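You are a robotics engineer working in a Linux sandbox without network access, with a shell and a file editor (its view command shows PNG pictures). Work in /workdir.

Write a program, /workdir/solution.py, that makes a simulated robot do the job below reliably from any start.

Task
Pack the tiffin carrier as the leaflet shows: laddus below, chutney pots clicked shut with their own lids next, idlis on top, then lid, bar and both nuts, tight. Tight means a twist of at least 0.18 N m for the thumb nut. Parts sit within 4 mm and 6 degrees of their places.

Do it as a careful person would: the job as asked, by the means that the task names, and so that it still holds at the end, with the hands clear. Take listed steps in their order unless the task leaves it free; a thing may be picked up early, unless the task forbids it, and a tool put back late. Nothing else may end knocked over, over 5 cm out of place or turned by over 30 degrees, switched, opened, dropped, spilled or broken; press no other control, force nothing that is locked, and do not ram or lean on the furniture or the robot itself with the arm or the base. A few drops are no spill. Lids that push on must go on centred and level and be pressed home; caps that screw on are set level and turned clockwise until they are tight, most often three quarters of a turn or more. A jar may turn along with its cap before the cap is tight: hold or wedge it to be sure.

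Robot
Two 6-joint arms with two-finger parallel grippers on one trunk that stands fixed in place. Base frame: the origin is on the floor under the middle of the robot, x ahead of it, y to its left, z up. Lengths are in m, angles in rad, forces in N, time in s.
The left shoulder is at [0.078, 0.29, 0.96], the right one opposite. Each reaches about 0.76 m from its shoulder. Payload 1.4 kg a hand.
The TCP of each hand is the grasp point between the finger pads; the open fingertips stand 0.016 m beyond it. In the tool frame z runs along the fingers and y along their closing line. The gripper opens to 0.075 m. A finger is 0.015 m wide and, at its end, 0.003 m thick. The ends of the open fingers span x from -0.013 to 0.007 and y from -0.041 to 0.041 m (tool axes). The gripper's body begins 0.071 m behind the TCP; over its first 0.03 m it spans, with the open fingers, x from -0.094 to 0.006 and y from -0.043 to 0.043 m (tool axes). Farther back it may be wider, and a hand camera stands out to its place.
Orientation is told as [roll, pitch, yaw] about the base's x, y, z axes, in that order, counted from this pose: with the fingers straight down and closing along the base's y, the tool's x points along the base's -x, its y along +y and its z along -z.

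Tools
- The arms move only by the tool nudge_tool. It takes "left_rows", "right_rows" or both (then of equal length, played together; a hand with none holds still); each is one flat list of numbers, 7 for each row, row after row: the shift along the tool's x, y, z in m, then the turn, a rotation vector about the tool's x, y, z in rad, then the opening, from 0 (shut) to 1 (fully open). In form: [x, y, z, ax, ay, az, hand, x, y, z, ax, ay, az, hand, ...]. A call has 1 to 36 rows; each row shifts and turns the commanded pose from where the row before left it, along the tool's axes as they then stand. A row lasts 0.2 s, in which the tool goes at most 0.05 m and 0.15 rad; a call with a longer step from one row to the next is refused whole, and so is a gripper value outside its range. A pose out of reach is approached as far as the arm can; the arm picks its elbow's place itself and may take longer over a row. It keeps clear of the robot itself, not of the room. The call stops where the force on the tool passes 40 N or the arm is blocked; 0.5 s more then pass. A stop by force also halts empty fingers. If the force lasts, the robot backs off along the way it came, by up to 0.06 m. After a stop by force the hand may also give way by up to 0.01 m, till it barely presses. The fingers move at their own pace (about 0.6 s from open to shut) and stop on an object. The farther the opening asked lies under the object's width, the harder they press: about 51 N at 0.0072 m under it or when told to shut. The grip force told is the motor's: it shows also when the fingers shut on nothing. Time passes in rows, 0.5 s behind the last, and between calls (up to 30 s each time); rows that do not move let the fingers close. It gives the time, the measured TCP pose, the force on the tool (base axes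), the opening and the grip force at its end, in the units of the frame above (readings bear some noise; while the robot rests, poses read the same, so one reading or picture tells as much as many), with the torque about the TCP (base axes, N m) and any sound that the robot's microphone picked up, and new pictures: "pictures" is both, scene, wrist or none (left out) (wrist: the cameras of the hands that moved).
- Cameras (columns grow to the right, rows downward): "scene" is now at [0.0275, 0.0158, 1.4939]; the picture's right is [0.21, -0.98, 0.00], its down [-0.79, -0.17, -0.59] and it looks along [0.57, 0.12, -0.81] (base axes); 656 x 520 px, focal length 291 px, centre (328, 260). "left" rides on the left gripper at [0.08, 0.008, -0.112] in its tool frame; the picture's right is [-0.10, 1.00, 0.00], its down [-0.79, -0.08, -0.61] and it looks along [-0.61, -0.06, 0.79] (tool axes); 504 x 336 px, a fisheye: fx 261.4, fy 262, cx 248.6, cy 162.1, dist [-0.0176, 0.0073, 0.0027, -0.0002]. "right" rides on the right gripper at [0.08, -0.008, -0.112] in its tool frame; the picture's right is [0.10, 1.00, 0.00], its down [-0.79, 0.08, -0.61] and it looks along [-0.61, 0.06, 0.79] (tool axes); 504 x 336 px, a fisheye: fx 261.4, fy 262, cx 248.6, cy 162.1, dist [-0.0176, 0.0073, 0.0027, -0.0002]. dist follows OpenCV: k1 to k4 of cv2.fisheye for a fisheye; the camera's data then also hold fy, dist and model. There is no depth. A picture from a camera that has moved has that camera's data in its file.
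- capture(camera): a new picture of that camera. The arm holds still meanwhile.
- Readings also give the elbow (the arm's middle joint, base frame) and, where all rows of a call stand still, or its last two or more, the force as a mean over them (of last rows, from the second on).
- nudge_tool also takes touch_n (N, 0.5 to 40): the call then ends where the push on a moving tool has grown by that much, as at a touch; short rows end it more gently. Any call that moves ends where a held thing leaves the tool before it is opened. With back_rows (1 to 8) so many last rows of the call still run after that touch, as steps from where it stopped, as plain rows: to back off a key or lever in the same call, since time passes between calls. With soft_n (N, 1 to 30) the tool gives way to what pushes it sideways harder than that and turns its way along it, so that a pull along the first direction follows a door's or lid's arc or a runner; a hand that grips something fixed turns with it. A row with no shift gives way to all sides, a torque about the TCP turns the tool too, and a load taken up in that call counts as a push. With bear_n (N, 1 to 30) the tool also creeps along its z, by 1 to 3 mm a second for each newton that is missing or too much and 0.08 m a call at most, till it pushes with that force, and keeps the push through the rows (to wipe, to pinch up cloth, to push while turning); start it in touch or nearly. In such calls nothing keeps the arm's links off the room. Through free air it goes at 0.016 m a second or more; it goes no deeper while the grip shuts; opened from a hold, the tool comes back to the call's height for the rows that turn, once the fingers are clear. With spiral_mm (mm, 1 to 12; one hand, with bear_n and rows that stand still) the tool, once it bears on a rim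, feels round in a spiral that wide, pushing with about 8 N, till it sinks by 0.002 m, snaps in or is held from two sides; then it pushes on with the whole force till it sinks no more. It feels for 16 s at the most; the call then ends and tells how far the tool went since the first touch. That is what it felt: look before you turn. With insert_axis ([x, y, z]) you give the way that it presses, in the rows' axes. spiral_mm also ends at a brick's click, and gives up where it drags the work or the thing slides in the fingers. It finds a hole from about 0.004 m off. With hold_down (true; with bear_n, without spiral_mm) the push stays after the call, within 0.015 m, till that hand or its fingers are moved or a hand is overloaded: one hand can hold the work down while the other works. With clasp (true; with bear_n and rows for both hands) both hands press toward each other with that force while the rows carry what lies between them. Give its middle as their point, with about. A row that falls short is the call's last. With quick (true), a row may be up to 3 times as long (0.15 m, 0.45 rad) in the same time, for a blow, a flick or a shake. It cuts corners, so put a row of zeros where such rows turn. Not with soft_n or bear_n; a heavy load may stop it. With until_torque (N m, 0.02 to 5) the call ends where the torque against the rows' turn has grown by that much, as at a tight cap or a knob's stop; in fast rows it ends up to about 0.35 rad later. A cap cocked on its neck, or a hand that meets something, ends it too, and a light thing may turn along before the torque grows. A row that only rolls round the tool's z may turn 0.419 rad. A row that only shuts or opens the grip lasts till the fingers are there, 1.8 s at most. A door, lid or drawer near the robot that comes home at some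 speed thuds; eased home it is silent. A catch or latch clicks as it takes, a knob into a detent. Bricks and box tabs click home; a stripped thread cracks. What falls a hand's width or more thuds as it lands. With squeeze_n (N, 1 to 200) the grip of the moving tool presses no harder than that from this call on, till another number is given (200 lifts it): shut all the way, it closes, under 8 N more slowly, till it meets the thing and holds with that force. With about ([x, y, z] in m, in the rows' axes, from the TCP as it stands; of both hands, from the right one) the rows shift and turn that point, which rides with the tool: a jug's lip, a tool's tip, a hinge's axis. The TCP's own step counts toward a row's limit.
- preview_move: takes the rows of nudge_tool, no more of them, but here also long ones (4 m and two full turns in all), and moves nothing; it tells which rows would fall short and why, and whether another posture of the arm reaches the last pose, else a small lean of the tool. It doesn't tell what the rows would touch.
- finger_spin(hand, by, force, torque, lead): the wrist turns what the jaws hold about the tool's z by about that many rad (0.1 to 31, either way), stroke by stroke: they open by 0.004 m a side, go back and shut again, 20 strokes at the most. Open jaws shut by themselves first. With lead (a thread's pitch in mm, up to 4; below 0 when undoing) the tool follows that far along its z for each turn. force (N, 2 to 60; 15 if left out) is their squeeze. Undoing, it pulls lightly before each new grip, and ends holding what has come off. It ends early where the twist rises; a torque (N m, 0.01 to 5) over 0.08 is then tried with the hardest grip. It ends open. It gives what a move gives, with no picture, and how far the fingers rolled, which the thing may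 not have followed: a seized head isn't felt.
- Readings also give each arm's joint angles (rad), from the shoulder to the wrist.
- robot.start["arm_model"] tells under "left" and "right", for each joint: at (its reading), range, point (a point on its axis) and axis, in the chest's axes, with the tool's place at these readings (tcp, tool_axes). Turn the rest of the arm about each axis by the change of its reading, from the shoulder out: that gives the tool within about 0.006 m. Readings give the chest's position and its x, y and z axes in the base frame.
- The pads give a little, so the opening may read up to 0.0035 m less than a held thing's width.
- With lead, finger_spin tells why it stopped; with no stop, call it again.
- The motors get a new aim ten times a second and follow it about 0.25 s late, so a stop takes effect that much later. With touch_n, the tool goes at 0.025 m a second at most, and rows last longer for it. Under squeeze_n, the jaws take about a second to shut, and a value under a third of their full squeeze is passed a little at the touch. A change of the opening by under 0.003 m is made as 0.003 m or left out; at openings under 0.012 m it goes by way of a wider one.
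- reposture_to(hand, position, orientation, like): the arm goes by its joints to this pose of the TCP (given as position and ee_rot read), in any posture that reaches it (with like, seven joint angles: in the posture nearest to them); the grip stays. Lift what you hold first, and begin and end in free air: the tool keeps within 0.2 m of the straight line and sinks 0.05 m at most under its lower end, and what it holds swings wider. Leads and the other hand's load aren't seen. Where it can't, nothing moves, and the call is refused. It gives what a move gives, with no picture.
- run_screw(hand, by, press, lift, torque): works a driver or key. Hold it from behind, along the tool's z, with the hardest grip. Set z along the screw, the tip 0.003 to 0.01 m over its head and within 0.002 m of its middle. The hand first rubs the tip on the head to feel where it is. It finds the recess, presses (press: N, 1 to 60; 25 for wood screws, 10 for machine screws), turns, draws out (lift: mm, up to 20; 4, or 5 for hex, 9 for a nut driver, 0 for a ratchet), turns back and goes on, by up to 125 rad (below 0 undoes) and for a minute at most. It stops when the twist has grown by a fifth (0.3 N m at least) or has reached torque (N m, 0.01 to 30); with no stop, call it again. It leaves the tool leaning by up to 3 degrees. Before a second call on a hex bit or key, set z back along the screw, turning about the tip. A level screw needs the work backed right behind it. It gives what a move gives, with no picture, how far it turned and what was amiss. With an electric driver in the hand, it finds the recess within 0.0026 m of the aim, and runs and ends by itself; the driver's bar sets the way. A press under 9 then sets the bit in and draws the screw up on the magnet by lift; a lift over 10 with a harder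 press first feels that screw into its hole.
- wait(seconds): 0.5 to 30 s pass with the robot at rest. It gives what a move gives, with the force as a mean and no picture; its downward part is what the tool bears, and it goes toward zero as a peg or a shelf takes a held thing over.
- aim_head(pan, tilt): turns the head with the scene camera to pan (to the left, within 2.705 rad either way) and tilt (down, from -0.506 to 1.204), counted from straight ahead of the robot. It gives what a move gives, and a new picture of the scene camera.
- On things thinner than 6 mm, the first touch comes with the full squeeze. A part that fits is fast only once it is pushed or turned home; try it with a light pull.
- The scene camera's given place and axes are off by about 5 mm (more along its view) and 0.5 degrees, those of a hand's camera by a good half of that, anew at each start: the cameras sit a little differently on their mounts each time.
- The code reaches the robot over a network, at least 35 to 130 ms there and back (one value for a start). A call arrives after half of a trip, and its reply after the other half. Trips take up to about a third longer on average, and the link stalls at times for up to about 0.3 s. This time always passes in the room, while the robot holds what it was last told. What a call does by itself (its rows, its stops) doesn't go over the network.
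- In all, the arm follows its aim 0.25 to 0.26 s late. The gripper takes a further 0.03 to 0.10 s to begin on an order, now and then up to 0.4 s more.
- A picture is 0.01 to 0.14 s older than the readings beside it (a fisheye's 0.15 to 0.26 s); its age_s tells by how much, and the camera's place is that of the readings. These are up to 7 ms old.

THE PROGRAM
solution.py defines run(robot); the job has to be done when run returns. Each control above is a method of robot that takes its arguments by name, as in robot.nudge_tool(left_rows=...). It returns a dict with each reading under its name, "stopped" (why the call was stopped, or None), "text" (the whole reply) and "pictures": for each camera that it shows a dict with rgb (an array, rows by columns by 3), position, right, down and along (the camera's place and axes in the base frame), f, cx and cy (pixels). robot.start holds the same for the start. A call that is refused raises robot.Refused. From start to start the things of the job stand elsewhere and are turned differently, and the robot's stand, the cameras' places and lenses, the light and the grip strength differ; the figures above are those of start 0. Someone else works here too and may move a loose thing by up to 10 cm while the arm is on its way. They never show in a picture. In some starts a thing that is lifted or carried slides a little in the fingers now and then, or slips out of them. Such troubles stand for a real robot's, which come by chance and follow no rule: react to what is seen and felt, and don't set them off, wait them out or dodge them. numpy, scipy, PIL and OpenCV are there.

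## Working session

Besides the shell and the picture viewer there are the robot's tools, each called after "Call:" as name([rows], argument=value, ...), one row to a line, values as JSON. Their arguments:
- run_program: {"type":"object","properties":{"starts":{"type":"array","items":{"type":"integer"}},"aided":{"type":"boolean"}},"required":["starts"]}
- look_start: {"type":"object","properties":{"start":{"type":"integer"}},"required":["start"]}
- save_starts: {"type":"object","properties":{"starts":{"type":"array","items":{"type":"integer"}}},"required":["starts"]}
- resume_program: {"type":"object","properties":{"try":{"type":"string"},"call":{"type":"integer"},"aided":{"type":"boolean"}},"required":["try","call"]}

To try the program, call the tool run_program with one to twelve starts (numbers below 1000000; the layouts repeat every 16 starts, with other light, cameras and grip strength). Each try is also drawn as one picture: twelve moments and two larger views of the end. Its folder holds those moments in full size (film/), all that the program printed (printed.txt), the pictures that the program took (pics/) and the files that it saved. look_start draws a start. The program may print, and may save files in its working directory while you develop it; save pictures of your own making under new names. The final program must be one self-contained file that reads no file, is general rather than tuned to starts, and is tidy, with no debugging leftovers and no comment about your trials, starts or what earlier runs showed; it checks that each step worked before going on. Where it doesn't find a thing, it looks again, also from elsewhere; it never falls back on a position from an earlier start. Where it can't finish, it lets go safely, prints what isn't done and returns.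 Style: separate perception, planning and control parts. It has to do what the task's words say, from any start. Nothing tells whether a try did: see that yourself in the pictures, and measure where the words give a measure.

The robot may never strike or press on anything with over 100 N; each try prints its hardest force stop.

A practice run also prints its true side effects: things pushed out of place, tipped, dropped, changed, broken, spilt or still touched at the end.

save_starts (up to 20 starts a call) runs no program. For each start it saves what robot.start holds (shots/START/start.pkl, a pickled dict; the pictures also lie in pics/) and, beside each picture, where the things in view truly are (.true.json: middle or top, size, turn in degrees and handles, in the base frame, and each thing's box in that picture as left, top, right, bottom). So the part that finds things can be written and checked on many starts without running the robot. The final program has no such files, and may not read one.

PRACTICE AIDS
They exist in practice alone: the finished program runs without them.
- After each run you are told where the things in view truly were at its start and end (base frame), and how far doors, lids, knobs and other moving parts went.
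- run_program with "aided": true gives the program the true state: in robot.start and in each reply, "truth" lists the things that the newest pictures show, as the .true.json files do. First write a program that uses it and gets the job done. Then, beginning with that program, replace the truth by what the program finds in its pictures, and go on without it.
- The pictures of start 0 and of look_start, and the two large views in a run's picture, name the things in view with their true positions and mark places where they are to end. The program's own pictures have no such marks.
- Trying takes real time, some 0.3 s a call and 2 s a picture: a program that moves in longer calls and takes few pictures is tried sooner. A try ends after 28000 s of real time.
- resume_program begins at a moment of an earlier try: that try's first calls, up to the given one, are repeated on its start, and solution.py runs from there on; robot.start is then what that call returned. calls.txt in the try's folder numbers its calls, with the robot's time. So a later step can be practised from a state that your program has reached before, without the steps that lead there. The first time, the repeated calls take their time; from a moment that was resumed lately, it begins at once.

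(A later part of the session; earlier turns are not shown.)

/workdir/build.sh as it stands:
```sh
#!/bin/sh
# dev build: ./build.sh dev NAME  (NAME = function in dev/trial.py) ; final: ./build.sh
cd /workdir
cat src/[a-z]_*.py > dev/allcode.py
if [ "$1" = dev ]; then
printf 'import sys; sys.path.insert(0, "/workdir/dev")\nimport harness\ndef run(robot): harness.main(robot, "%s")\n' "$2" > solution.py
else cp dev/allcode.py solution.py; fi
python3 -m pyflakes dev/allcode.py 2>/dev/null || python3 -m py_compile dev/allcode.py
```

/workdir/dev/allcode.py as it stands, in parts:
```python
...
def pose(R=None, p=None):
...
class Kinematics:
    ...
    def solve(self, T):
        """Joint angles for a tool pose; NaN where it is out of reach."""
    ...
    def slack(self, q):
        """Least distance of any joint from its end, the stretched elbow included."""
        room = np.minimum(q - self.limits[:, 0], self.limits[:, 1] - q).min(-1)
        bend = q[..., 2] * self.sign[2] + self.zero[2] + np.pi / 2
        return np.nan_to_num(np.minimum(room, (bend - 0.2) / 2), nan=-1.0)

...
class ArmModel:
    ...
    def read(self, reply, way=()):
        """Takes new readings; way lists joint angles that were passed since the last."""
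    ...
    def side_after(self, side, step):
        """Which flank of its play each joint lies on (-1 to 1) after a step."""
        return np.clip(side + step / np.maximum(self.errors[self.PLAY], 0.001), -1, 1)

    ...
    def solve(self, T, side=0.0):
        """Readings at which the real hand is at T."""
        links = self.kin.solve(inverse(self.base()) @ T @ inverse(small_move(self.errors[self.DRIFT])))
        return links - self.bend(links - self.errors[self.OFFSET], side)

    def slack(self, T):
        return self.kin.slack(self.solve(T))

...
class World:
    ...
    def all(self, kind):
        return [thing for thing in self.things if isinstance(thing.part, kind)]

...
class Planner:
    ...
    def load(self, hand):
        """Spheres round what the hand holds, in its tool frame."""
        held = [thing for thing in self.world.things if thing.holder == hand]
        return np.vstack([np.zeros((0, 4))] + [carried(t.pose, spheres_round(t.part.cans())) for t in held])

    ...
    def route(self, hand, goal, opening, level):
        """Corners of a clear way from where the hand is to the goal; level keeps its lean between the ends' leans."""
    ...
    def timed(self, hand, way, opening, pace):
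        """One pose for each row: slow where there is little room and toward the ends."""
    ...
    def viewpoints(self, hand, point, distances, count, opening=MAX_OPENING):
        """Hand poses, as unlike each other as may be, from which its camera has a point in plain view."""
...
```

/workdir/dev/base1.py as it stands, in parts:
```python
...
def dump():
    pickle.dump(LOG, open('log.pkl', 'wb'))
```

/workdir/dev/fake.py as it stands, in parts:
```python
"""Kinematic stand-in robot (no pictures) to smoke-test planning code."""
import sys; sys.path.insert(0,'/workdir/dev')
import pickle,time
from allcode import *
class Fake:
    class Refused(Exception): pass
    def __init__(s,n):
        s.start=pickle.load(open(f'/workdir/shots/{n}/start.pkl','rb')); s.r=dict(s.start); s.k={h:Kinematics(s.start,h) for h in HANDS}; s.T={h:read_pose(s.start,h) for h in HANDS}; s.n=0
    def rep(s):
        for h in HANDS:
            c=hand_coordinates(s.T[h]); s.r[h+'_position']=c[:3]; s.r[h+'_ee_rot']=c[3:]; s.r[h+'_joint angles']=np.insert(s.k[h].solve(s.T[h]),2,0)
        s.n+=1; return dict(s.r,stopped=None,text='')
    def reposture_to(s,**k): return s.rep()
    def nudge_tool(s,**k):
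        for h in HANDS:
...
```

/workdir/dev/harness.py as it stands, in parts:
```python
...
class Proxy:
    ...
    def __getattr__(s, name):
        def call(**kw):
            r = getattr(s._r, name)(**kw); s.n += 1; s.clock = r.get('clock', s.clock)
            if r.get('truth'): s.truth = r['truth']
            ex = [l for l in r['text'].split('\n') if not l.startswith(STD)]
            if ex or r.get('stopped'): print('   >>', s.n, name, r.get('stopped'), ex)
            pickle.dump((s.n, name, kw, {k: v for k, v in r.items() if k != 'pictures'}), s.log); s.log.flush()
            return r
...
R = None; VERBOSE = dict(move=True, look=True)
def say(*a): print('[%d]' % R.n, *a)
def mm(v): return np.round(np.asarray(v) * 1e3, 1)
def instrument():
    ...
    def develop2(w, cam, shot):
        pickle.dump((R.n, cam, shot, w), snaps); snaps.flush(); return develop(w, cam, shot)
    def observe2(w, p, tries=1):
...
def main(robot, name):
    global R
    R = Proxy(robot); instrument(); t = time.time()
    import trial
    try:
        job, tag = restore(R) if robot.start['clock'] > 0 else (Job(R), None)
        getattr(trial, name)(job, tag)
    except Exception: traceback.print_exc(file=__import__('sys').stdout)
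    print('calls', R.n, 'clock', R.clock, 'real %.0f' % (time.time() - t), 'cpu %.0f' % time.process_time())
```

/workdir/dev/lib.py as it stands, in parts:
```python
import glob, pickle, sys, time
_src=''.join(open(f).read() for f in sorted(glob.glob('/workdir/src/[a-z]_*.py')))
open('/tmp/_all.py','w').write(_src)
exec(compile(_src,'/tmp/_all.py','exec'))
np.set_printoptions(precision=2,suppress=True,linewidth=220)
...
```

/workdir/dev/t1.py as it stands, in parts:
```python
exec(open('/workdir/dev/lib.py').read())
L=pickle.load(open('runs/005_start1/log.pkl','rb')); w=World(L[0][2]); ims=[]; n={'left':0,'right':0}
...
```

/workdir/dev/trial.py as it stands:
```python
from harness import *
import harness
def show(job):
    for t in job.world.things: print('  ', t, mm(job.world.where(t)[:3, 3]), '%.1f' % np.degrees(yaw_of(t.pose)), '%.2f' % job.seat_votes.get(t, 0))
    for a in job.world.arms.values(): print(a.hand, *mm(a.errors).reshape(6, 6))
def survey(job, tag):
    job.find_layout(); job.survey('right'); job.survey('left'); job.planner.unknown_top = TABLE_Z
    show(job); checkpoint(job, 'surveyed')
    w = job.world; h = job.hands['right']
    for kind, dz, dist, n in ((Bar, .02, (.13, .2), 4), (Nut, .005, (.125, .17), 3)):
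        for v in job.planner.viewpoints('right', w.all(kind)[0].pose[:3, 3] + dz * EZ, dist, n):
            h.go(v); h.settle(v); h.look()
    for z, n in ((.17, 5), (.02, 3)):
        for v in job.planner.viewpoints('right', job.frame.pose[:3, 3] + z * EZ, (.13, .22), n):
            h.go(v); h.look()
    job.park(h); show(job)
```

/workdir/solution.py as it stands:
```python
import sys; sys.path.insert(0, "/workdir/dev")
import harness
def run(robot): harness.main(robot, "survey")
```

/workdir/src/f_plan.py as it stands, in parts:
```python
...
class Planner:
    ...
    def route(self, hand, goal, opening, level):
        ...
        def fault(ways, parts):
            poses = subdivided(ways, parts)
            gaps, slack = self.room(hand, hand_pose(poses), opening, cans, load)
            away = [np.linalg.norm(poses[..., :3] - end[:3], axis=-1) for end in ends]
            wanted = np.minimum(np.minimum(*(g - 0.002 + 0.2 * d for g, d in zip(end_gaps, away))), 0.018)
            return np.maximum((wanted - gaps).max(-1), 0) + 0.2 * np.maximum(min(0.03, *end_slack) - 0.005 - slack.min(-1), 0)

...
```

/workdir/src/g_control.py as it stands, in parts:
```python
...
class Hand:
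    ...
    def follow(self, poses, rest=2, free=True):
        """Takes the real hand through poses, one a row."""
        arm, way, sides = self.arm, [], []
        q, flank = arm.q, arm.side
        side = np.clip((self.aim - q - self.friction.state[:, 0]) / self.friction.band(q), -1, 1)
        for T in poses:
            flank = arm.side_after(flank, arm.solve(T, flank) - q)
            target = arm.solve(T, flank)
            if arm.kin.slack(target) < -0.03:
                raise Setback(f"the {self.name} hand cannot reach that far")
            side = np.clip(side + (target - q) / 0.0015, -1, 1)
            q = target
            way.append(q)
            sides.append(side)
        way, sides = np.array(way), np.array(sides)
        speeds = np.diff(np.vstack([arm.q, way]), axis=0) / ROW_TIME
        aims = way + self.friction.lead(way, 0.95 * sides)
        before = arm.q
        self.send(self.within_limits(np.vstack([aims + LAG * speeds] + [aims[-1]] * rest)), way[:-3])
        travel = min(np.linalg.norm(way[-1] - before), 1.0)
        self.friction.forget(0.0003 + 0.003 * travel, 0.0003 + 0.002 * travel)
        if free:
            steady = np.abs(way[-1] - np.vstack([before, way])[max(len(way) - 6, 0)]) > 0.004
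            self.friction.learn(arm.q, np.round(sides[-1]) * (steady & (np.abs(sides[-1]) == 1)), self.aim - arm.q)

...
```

Call:
run_program(starts=[0], aided=true)

```text
start 0: the program ran to its end; ended at 49 s after 18 calls; force stops 0; side effects: none; picture: runs/006_start0/film.png
truly, at the start (base frame, m): tiffin frame middle [0.545, 0.167, 0.831], turned -90.0 degrees; divided tin middle [0.475, 0.415, 0.768], turned -49.0 degrees; pot tin middle [0.625, 0.561, 0.768], turned -39.0 degrees; divided tin middle [0.627, 0.417, 0.768], turned -47.0 degrees; tiffin lid middle [0.473, 0.559, 0.753], turned -41.0 degrees; laddu middle [0.437, -0.033, 0.763], turned -95.0 degrees; idli middle [0.51, -0.04, 0.755], turned -95.0 degrees; laddu middle [0.431, -0.105, 0.763], turned -95.0 degrees; idli middle [0.503, -0.111, 0.755], turned -95.0 degrees; laddu middle [0.424, -0.176, 0.763], turned -95.0 degrees; idli middle [0.497, -0.183, 0.755], turned -95.0 degrees; laddu middle [0.418, -0.248, 0.763], turned -95.0 degrees; idli middle [0.49, -0.255, 0.755], turned -95.0 degrees; chutney pot middle [0.583, -0.046, 0.757], turned -95.0 degrees; chutney pot middle [0.563, -0.261, 0.757], turned -95.0 degrees; carrying bar middle [0.65, -0.11, 0.772], turned -95.0 degrees
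truly, at the end (base frame, m): tiffin frame middle [0.545, 0.167, 0.831], turned -90.0 degrees; divided tin middle [0.475, 0.415, 0.768], turned -49.0 degrees; pot tin middle [0.625, 0.561, 0.768], turned -39.0 degrees; divided tin middle [0.627, 0.417, 0.768], turned -47.0 degrees; tiffin lid middle [0.473, 0.559, 0.753], turned -41.0 degrees; laddu middle [0.437, -0.033, 0.763], turned -95.0 degrees; idli middle [0.51, -0.04, 0.755], turned -95.0 degrees; laddu middle [0.431, -0.105, 0.763], turned -95.0 degrees; idli middle [0.503, -0.111, 0.755], turned -95.0 degrees; laddu middle [0.424, -0.176, 0.763], turned -95.0 degrees; idli middle [0.497, -0.183, 0.755], turned -95.0 degrees; laddu middle [0.418, -0.248, 0.763], turned -95.0 degrees; idli middle [0.49, -0.255, 0.755], turned -95.0 degrees; chutney pot middle [0.583, -0.046, 0.757], turned -95.0 degrees; chutney pot middle [0.563, -0.261, 0.757], turned -95.0 degrees; carrying bar middle [0.65, -0.11, 0.772], turned -95.0 degrees
-1.5 -1.1 -3.6] 0.4deg dq [ 0.7  4.7  8.9 -7.1  1.1 -1.1] lead [  8. -28.  12. -16.  21. -14.] w 74.9
[9] look r cam 2.4mm 0.40deg tra:98 fra:77
[10]   follow r 12 [ 402. -244.  916.] err [ 1.4 -1.   2. ] 0.4deg dq [-3.6 -2.  -3.5  0.7 -0.7 -7.7] lead [ -2. -19.  -6.  19. -13.  -6.] w 74.9
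[11] look r cam 1.3mm 0.16deg tra:96 lad:100(1.0,0.0) lad:100(0.8,0.0) idl:75 idl:72 idl:75 redC:60 greC:72 red:100 gre:97 bar:92(1.0,0.4) nut:59(1.1,0.0)
[12]   follow r 29 [ 418. -238.  910.] err [ 1.1  1.5 -0.6] 0.5deg dq [ 7.3  6.3 -8.8  4.4  9.1  4.8] lead [-10. -31.  22. -19. -22.  10.] w 74.9
[13] look r cam 1.6mm 0.35deg tra:98 fra:56 lad:100 lad:100 idl:72 idl:72 idl:72 redC:70 greC:78 red:100 gre:100 bar:98 nut:75 lad:100(1.4,0.0) lad:100 idl:72
[14]   follow r 17 [ 400. -132.  922.] err [-2.3 -2.2 -3. ] 0.7deg dq [-3.4 -0.5  7.3  4.7 -1.3  2.4] lead [  9. -22. -11.  13.  18.   7.] w 74.9
[15] look r cam 1.0mm 0.19deg tra:98 lad:94 lad:97 idl:93 idl:75 idl:69 redC:70 greC:78 red:100 gre:100 bar:80 nut:62(1.1,0.0) nut:65 lad:86 idl:78
[17]   follow r 40 [ 523. -197.  884.] err [ 0.3  1.  -0.7] 0.4deg dq [  1.9   8.3 -12.7   5.6   0.2   8.2] lead [-10.  11.   4.   5. -20. -16.] w 74.9
[18] look r cam 3.4mm 0.15deg tra:98 lad:100 lad:91 idl:72 idl:69 idl:72 redC:70 greC:81 gre:100 bar:80 lad:100 lad:100 idl:100
Traceback (most recent call last):
  File "/workdir/dev/harness.py", line 60, in main
    getattr(trial, name)(job, tag)
    ~~~~~~~~~~~~~~~~~~~~^^^^^^^^^^
  File "/workdir/dev/trial.py", line 7, in survey
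    job.find_layout(); job.survey('right'); job.survey('left'); job.planner.unknown_top = TABLE_Z
                       ~~~~~~~~~~^^^^^^^^^
  File "/workdir/dev/allcode.py", line 1551, in survey
    hand.go(view)
    ~~~~~~~^^^^^^
  File "/workdir/dev/allcode.py", line 1432, in go
    self.follow(self.planner.timed(self.name, self.planner.route(self.name, goal, opening, level), opening, pace))
    ~~~~~~~~~~~^^^^^^^^^^^^^^^^^^^^^^^^^^^^^^^^^^^^^^^^^^^^^^^^^^^^^^^^^^^^^^^^^^^^^^^^^^^^^^^^^^^^^^^^^^^^^^^^^^^
  File "/workdir/dev/harness.py", line 37, in g
    q0, aim0, st = h.arm.q, h.aim, h.friction.state.copy(); f(h, arg, *a, **k); T = arg[-1] if name == 'follow' else arg
                                                            ~^^^^^^^^^^^^^^^^^
  File "/workdir/dev/allcode.py", line 1411, in follow
    raise Setback(f"the {self.name} hand cannot reach that far")
allcode.Setback: the right hand cannot reach that far
calls 18 clock 49.1 real 38 cpu 6
```

```bash
cd /workdir && python3 - <<'EOF'
s=open('src/f_plan.py').read()
s=s.replace("+ 0.2 * np.maximum(min(0.03, *end_slack) - 0.005 - slack.min(-1), 0)","+ 0.4 * np.maximum(min(0.04, *end_slack) - 0.005 - slack.min(-1), 0)")
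open('src/f_plan.py','w').write(s)
s=open('src/g_control.py').read()
s=s.replace("if arm.kin.slack(target) < -0.03:","if arm.kin.slack(target) < -0.08:")
open('src/g_control.py','w').write(s)
EOF
./build.sh dev survey; wc -l src/*.py
```

```text
  159 src/a_geometry.py
  211 src/b_arm.py
  207 src/c_parts.py
  203 src/d_picture.py
  330 src/e_world.py
  190 src/f_plan.py
  173 src/g_control.py
   92 src/h_job.py
 1565 total
```

Call:
run_program(starts=[0,6], aided=true)

```text
start 0: the program ran to its end; ended at 48 s after 18 calls; force stops 0; side effects: none; picture: runs/007_start0/film.png
truly, at the start (base frame, m): tiffin frame middle [0.545, 0.167, 0.831], turned -90.0 degrees; divided tin middle [0.475, 0.415, 0.768], turned -49.0 degrees; pot tin middle [0.625, 0.561, 0.768], turned -39.0 degrees; divided tin middle [0.627, 0.417, 0.768], turned -47.0 degrees; tiffin lid middle [0.473, 0.559, 0.753], turned -41.0 degrees; laddu middle [0.437, -0.033, 0.763], turned -95.0 degrees; idli middle [0.51, -0.04, 0.755], turned -95.0 degrees; laddu middle [0.431, -0.105, 0.763], turned -95.0 degrees; idli middle [0.503, -0.111, 0.755], turned -95.0 degrees; laddu middle [0.424, -0.176, 0.763], turned -95.0 degrees; idli middle [0.497, -0.183, 0.755], turned -95.0 degrees; laddu middle [0.418, -0.248, 0.763], turned -95.0 degrees; idli middle [0.49, -0.255, 0.755], turned -95.0 degrees; chutney pot middle [0.583, -0.046, 0.757], turned -95.0 degrees; chutney pot middle [0.563, -0.261, 0.757], turned -95.0 degrees; carrying bar middle [0.65, -0.11, 0.772], turned -95.0 degrees
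truly, at the end (base frame, m): tiffin frame middle [0.545, 0.167, 0.831], turned -90.0 degrees; divided tin middle [0.475, 0.415, 0.768], turned -49.0 degrees; pot tin middle [0.625, 0.561, 0.768], turned -39.0 degrees; divided tin middle [0.627, 0.417, 0.768], turned -47.0 degrees; tiffin lid middle [0.473, 0.559, 0.753], turned -41.0 degrees; laddu middle [0.437, -0.033, 0.763], turned -95.0 degrees; idli middle [0.51, -0.04, 0.755], turned -95.0 degrees; laddu middle [0.431, -0.105, 0.763], turned -95.0 degrees; idli middle [0.503, -0.111, 0.755], turned -95.0 degrees; laddu middle [0.424, -0.176, 0.763], turned -95.0 degrees; idli middle [0.497, -0.183, 0.755], turned -95.0 degrees; laddu middle [0.418, -0.248, 0.763], turned -95.0 degrees; idli middle [0.49, -0.255, 0.755], turned -95.0 degrees; chutney pot middle [0.583, -0.046, 0.757], turned -95.0 degrees; chutney pot middle [0.563, -0.261, 0.757], turned -95.0 degrees; carrying bar middle [0.65, -0.11, 0.772], turned -95.0 degrees
 -142.  873.] err [-2.2 -1.8 -4.1] 0.7deg dq [-1.4  6.1  5.8  1.1 -2.   5.2] lead [ 10. -27.  13. -18.  24. -14.] w 74.9
[9] look r cam 3.0mm 0.29deg tra:98 fra:72
[10]   follow r 12 [ 402. -244.  916.] err [ 0.3 -0.2  0.5] 0.4deg dq [ 2.1  0.2 -1.4  1.2  6.1 -4. ] lead [ -8. -19. -20.  16. -19.  -9.] w 74.9
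[11] look r cam 1.3mm 0.33deg tra:96 lad:100(0.9,0.0) lad:97 idl:75 idl:75 idl:75 redC:55 greC:75 red:100 gre:100 bar:94(0.8,0.0)
[12]   follow r 29 [ 418. -238.  910.] err [ 0.5  0.1 -0.8] 0.1deg dq [ 0.4  1.8  1.1 -4.1  0.9  1.8] lead [ -8. -26.  12. -13. -19.  12.] w 74.9
[13] look r cam 1.2mm 0.48deg tra:100 fra:52 lad:100 lad:100 idl:75 idl:75 idl:72 redC:68 greC:75 red:100 gre:100 bar:92 lad:100(1.6,0.0) lad:100(0.8,0.0) idl:72 nut:68
[14]   follow r 16 [ 400. -132.  922.] err [ 0.2 -0.6 -0.3] 0.1deg dq [-2.1  1.  -0.6  0.6 -1.1 -1.6] lead [ 11. -16. -19.  16.  23.  13.] w 74.9
[15] look r cam 1.0mm 0.23deg tra:100 lad:100 lad:100 idl:78 idl:79 idl:75 redC:75 greC:80 red:100 gre:100 bar:86 nut:68(1.1,0.0) lad:82 idl:81 nut:65
[17]   follow r 40 [ 523. -197.  884.] err [-0.6  1.2 -1.8] 0.3deg dq [ 3.7  3.6  0.3 -1.   2.6  3.8] lead [-11.  23.   3.  14. -20. -12.] w 74.9
[18] look r cam 2.6mm 0.18deg tra:98 lad:100 lad:97 idl:78 idl:72 idl:72 redC:68 greC:80 gre:100 bar:76 lad:100 lad:100 idl:89
Traceback (most recent call last):
  File "/workdir/dev/harness.py", line 60, in main
    getattr(trial, name)(job, tag)
    ~~~~~~~~~~~~~~~~~~~~^^^^^^^^^^
  File "/workdir/dev/trial.py", line 7, in survey
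    job.find_layout(); job.survey('right'); job.survey('left'); job.planner.unknown_top = TABLE_Z
                       ~~~~~~~~~~^^^^^^^^^
  File "/workdir/dev/allcode.py", line 1551, in survey
    hand.go(view)
    ~~~~~~~^^^^^^
  File "/workdir/dev/allcode.py", line 1432, in go
    self.follow(self.planner.timed(self.name, self.planner.route(self.name, goal, opening, level), opening, pace))
    ~~~~~~~~~~~^^^^^^^^^^^^^^^^^^^^^^^^^^^^^^^^^^^^^^^^^^^^^^^^^^^^^^^^^^^^^^^^^^^^^^^^^^^^^^^^^^^^^^^^^^^^^^^^^^^
  File "/workdir/dev/harness.py", line 37, in g
    q0, aim0, st = h.arm.q, h.aim, h.friction.state.copy(); f(h, arg, *a, **k); T = arg[-1] if name == 'follow' else arg
                                                            ~^^^^^^^^^^^^^^^^^
  File "/workdir/dev/allcode.py", line 1411, in follow
    raise Setback(f"the {self.name} hand cannot reach that far")
allcode.Setback: the right hand cannot reach that far
calls 18 clock 47.9 real 40 cpu 5

start 6: the program ran to its end; ended at 43 s after 16 calls; force stops 0; side effects: none; picture: runs/007_start6/film.png
truly, at the start (base frame, m): tiffin frame middle [0.538, -0.036, 0.831], turned 34.0 degrees; divided tin middle [0.464, 0.215, 0.768], turned -58.0 degrees; pot tin middle [0.634, 0.337, 0.768], turned -48.0 degrees; divided tin middle [0.615, 0.195, 0.768], turned -56.0 degrees; tiffin lid middle [0.484, 0.358, 0.753], turned -50.0 degrees; laddu middle [0.426, -0.229, 0.763], turned -86.0 degrees; idli middle [0.499, -0.223, 0.755], turned -86.0 degrees; laddu middle [0.431, -0.301, 0.763], turned -86.0 degrees; idli middle [0.504, -0.295, 0.755], turned -86.0 degrees; laddu middle [0.436, -0.372, 0.763], turned -86.0 degrees; idli middle [0.498, -0.353, 0.755], turned 90.0 degrees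; laddu middle [0.441, -0.444, 0.763], turned -86.0 degrees; idli middle [0.514, -0.439, 0.755], turned -86.0 degrees; chutney pot middle [0.572, -0.218, 0.757], turned -86.0 degrees; chutney pot middle [0.587, -0.434, 0.757], turned -86.0 degrees; carrying bar middle [0.649, -0.271, 0.772], turned -86.0 degrees
truly, at the end (base frame, m): tiffin frame middle [0.538, -0.036, 0.831], turned 34.0 degrees; divided tin middle [0.464, 0.215, 0.768], turned -58.0 degrees; pot tin middle [0.634, 0.337, 0.768], turned -48.0 degrees; divided tin middle [0.615, 0.195, 0.768], turned -56.0 degrees; tiffin lid middle [0.484, 0.358, 0.753], turned -50.0 degrees; laddu middle [0.426, -0.229, 0.763], turned -86.0 degrees; idli middle [0.499, -0.223, 0.755], turned -86.0 degrees; laddu middle [0.431, -0.301, 0.763], turned -86.0 degrees; idli middle [0.504, -0.295, 0.755], turned -86.0 degrees; laddu middle [0.436, -0.372, 0.763], turned -86.0 degrees; idli middle [0.498, -0.353, 0.755], turned 90.0 degrees; laddu middle [0.441, -0.444, 0.763], turned -86.0 degrees; idli middle [0.514, -0.439, 0.755], turned -86.0 degrees; chutney pot middle [0.572, -0.218, 0.757], turned -86.0 degrees; chutney pot middle [0.587, -0.434, 0.757], turned -86.0 degrees; carrying bar middle [0.649, -0.271, 0.772], turned -86.0 degrees
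 0.0mm 0.00deg 
[6]   follow r 16 [ 477. -310.  872.] err [-2.9  2.  -0.2] 0.8deg dq [ 3.2  1.1 -2.3 14.7 -3.9 -0.4] lead [  6.  24. -18. -30.  22.  15.] w 75.1
[7] look r cam 4.1mm 4.99deg tra:92(3.1,0.1) fra:70(1.0,0.5)
[8]   follow r 14 [ 399. -371.  910.] err [-0.1 -0.5 -2.7] 0.4deg dq [ 0.8  6.1  1.6 -3.8  5.7  0.5] lead [ -7. -31.  16. -22. -21.  14.] w 75.1
[9] look r cam 2.4mm 0.12deg tra:99 fra:68(1.1,2.8)
[10]   follow r 29 [ 384. -374.  916.] err [ 0.3 -0.2  0.9] 0.2deg dq [ 0.5 -1.7 -1.   0.8  1.5 -3.2] lead [ -7. -22.  17. -24. -21. -10.] w 75.1
[11] look r cam 2.4mm 0.43deg tra:98 fra:76 lad:100 lad:100(1.3,0.0) idl:72 idl:72 idl:72 redC:72 greC:78 red:100 gre:100 bar:94 nut:72(1.3,0.0) nut:65
[13]   follow r 39 [ 422. -264.  921.] err [-0.2  1.1  0.8] 0.3deg dq [ 2.   0.3 -5.2  7.3 -1.8 -2. ] lead [  9. -23.  21. -30.  22.  15.] w 75.1
[14] look r cam 1.1mm 0.10deg tra:100 lad:100 lad:100 lad:96(2.2,0.0) idl:88 idl:72 idl:72 redC:78 greC:78 red:100 gre:100 bar:100(0.8,0.2) nut:55 nut:52 lad:100(1.5,0.0) idl:72
[15]   follow r 11 [ 511. -254.  946.] err [-0.1  1.4 -0.4] 0.3deg dq [ 4.3  4.9 -7.3  6.   3.2  1.3] lead [  4.  21.  -8.   7.  18. -11.] w 75.1
[16] look r cam 1.6mm 0.18deg tra:100 lad:100 lad:100 idl:100 idl:100 idl:88 redC:82 greC:68 red:100 gre:93 bar:77 nut:56 lad:100 idl:100
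Traceback (most recent call last):
  File "/workdir/dev/harness.py", line 60, in main
    getattr(trial, name)(job, tag)
    ~~~~~~~~~~~~~~~~~~~~^^^^^^^^^^
  File "/workdir/dev/trial.py", line 7, in survey
    job.find_layout(); job.survey('right'); job.survey('left'); job.planner.unknown_top = TABLE_Z
                       ~~~~~~~~~~^^^^^^^^^
  File "/workdir/dev/allcode.py", line 1551, in survey
    hand.go(view)
    ~~~~~~~^^^^^^
  File "/workdir/dev/allcode.py", line 1432, in go
    self.follow(self.planner.timed(self.name, self.planner.route(self.name, goal, opening, level), opening, pace))
    ~~~~~~~~~~~^^^^^^^^^^^^^^^^^^^^^^^^^^^^^^^^^^^^^^^^^^^^^^^^^^^^^^^^^^^^^^^^^^^^^^^^^^^^^^^^^^^^^^^^^^^^^^^^^^^
  File "/workdir/dev/harness.py", line 37, in g
    q0, aim0, st = h.arm.q, h.aim, h.friction.state.copy(); f(h, arg, *a, **k); T = arg[-1] if name == 'follow' else arg
                                                            ~^^^^^^^^^^^^^^^^^
  File "/workdir/dev/allcode.py", line 1411, in follow
    raise Setback(f"the {self.name} hand cannot reach that far")
allcode.Setback: the right hand cannot reach that far
calls 16 clock 42.9 real 35 cpu 4
```

```bash
cd /workdir && python3 - <<'EOF'
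s=open('dev/harness.py').read()
s=s.replace("def say(*a): print('[%d]' % R.n, *a)","""def say(*a): print('[%d]' % R.n, *a, file=LOG, flush=True)
def tell(*a): say(*a); print('[%d]' % R.n, *a)""")
s=s.replace("print('   >>', s.n, name, r.get('stopped'), ex)","say('   >>', name, r.get('stopped'), ex)")
s=s.replace("    global R\n","    global R, LOG\n    LOG = open('log.txt', 'w'); pickle.dump(robot.start, open('start.pkl', 'wb'))\n")
s=s.replace("except Exception: traceback.print_exc(file=__import__('sys').stdout)","except Exception: traceback.print_exc(file=LOG); LOG.flush(); print(traceback.format_exc()[-500:])")
s=s.replace("pickle.dump((s.n, name, kw, {k: v for k, v in r.items() if k != 'pictures'}), s.log)","pickle.dump((s.n, name, kw, r), s.log)")
s=s.replace("pickle.dump((R.n, cam, shot, w), snaps)","pickle.dump((R.n, cam, None, w), snaps)")
open('dev/harness.py','w').write(s)
s=open('dev/trial.py').read()
s=s.replace("print(","say(")
open('dev/trial.py','w').write(s)
s=open('dev/lib.py').read()
s=s.replace("""_src=''.join(open(f).read() for f in sorted(glob.glob('/workdir/src/[a-z]_*.py')))
open('/tmp/_all.py','w').write(_src)
exec(compile(_src,'/tmp/_all.py','exec'))""","""sys.path.insert(0,'/workdir/dev')
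from allcode import *
import allcode
def stream(f):
    with open(f,'rb') as h:
        while True:
            try: yield pickle.load(h)
            except EOFError: return
def rundir(run): return sorted(glob.glob('/workdir/runs/%s*'%run))[0]
def snaps(run,want=None):
    C={n:r for n,_,_,r in stream(rundir(run)+'/calls.pkl') if r.get('pictures') and (want is None or n in want)}
    return {n:(cam,C[n]['pictures'][cam],w) for n,cam,_,w in stream(rundir(run)+'/snaps.pkl') if n in C}
def ck(run,n=''): return pickle.load(open(sorted(glob.glob(rundir(run)+'/ck_%s*.pkl'%n))[-1],'rb'))[3]""")
open('dev/lib.py','w').write(s)
EOF
python3 - <<'EOF'
exec(open('/workdir/dev/lib.py').read())
w=list(stream('/workdir/runs/007_start6/snaps.pkl'))[-1][3]; P=Planner(w); P.unknown_top=0.8
a=w.arms['right']; tray=sorted(w.all(Tray),key=lambda t:t.pose[1,3])[0]
for v in P.viewpoints('right',tray.pose[:3,3],(0.24,0.36),7):
    t=time.time(); way=P.route('right',v,.075,False); T=P.timed('right',way,.075,.028); print(way.shape,way[-1],a.slack(T).min(),len(T),time.time()-t)
    fl=a.side; q=a.q
    print(min(a.kin.slack(a.solve(t,a.side_after(fl,a.solve(t,fl)-q))) for t in T))
EOF
```

```text
(2, 6) [ 0.48 -0.31  0.89 -0.1  -0.3   0.15] 0.06301309682150769 23 0.03171801567077637
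0.06350835238557684
(2, 6) [ 0.5  -0.23  0.93  0.15 -0.36 -1.31] 0.07433453551384184 8 0.025487661361694336
0.07482979107791099
(2, 6) [ 0.53 -0.32  0.87  0.03 -0.09 -0.42] 0.06552106317978712 17 0.02548980712890625
0.06601631874385627
(2, 6) [ 0.5  -0.39  0.89  0.05 -0.32  0.93] 0.06421295478227562 31 0.026659727096557617
0.06470821034634477
(2, 6) [ 0.41 -0.38  0.9   0.48 -0.41 -0.32] 0.07876290566990174 19 0.02645564079284668
0.07925816123397089
(2, 6) [ 0.41 -0.38  0.91 -0.55 -0.22  1.32] 0.04894941637847494 36 0.026025056838989258
0.04845416081440579
(2, 6) [ 0.44 -0.27  0.91  0.58 -0.16 -1.57] 0.09924349656110643 11 0.025318145751953125
0.09973875212517558
```

```bash
cd /workdir && wc -l src/*.py dev/*.py && cat build.sh
```

```text
   159 src/a_geometry.py
   211 src/b_arm.py
   207 src/c_parts.py
   203 src/d_picture.py
   330 src/e_world.py
   190 src/f_plan.py
   173 src/g_control.py
    92 src/h_job.py
  1565 dev/allcode.py
    41 dev/base0.py
    74 dev/base1.py
    45 dev/base2.py
    86 dev/cal1.py
    34 dev/cal2.py
    33 dev/cal3.py
    22 dev/cam0.py
    17 dev/col.py
    80 dev/edge0.py
    29 dev/ex1.py
    51 dev/ex2.py
    45 dev/ex3.py
    22 dev/fake.py
    22 dev/fing.py
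    21 dev/handview.py
    64 dev/harness.py
    31 dev/kin0.py
     8 dev/lay.py
    31 dev/lib.py
    16 dev/mont.py
    39 dev/pnp1.py
    15 dev/rect.py
    16 dev/stiff.py
    31 dev/t1.py
    16 dev/trial.py
    12 dev/zoom.py
  4031 total
#!/bin/sh
# dev build: ./build.sh dev NAME  (NAME = function in dev/trial.py) ; final: ./build.sh
cd /workdir
cat src/[a-z]_*.py > dev/allcode.py
if [ "$1" = dev ]; then
printf 'import sys; sys.path.insert(0, "/workdir/dev")\nimport harness\ndef run(robot): harness.main(robot, "%s")\n' "$2" > solution.py
else cp dev/allcode.py solution.py; fi
python3 -m pyflakes dev/allcode.py 2>/dev/null || python3 -m py_compile dev/allcode.py
```

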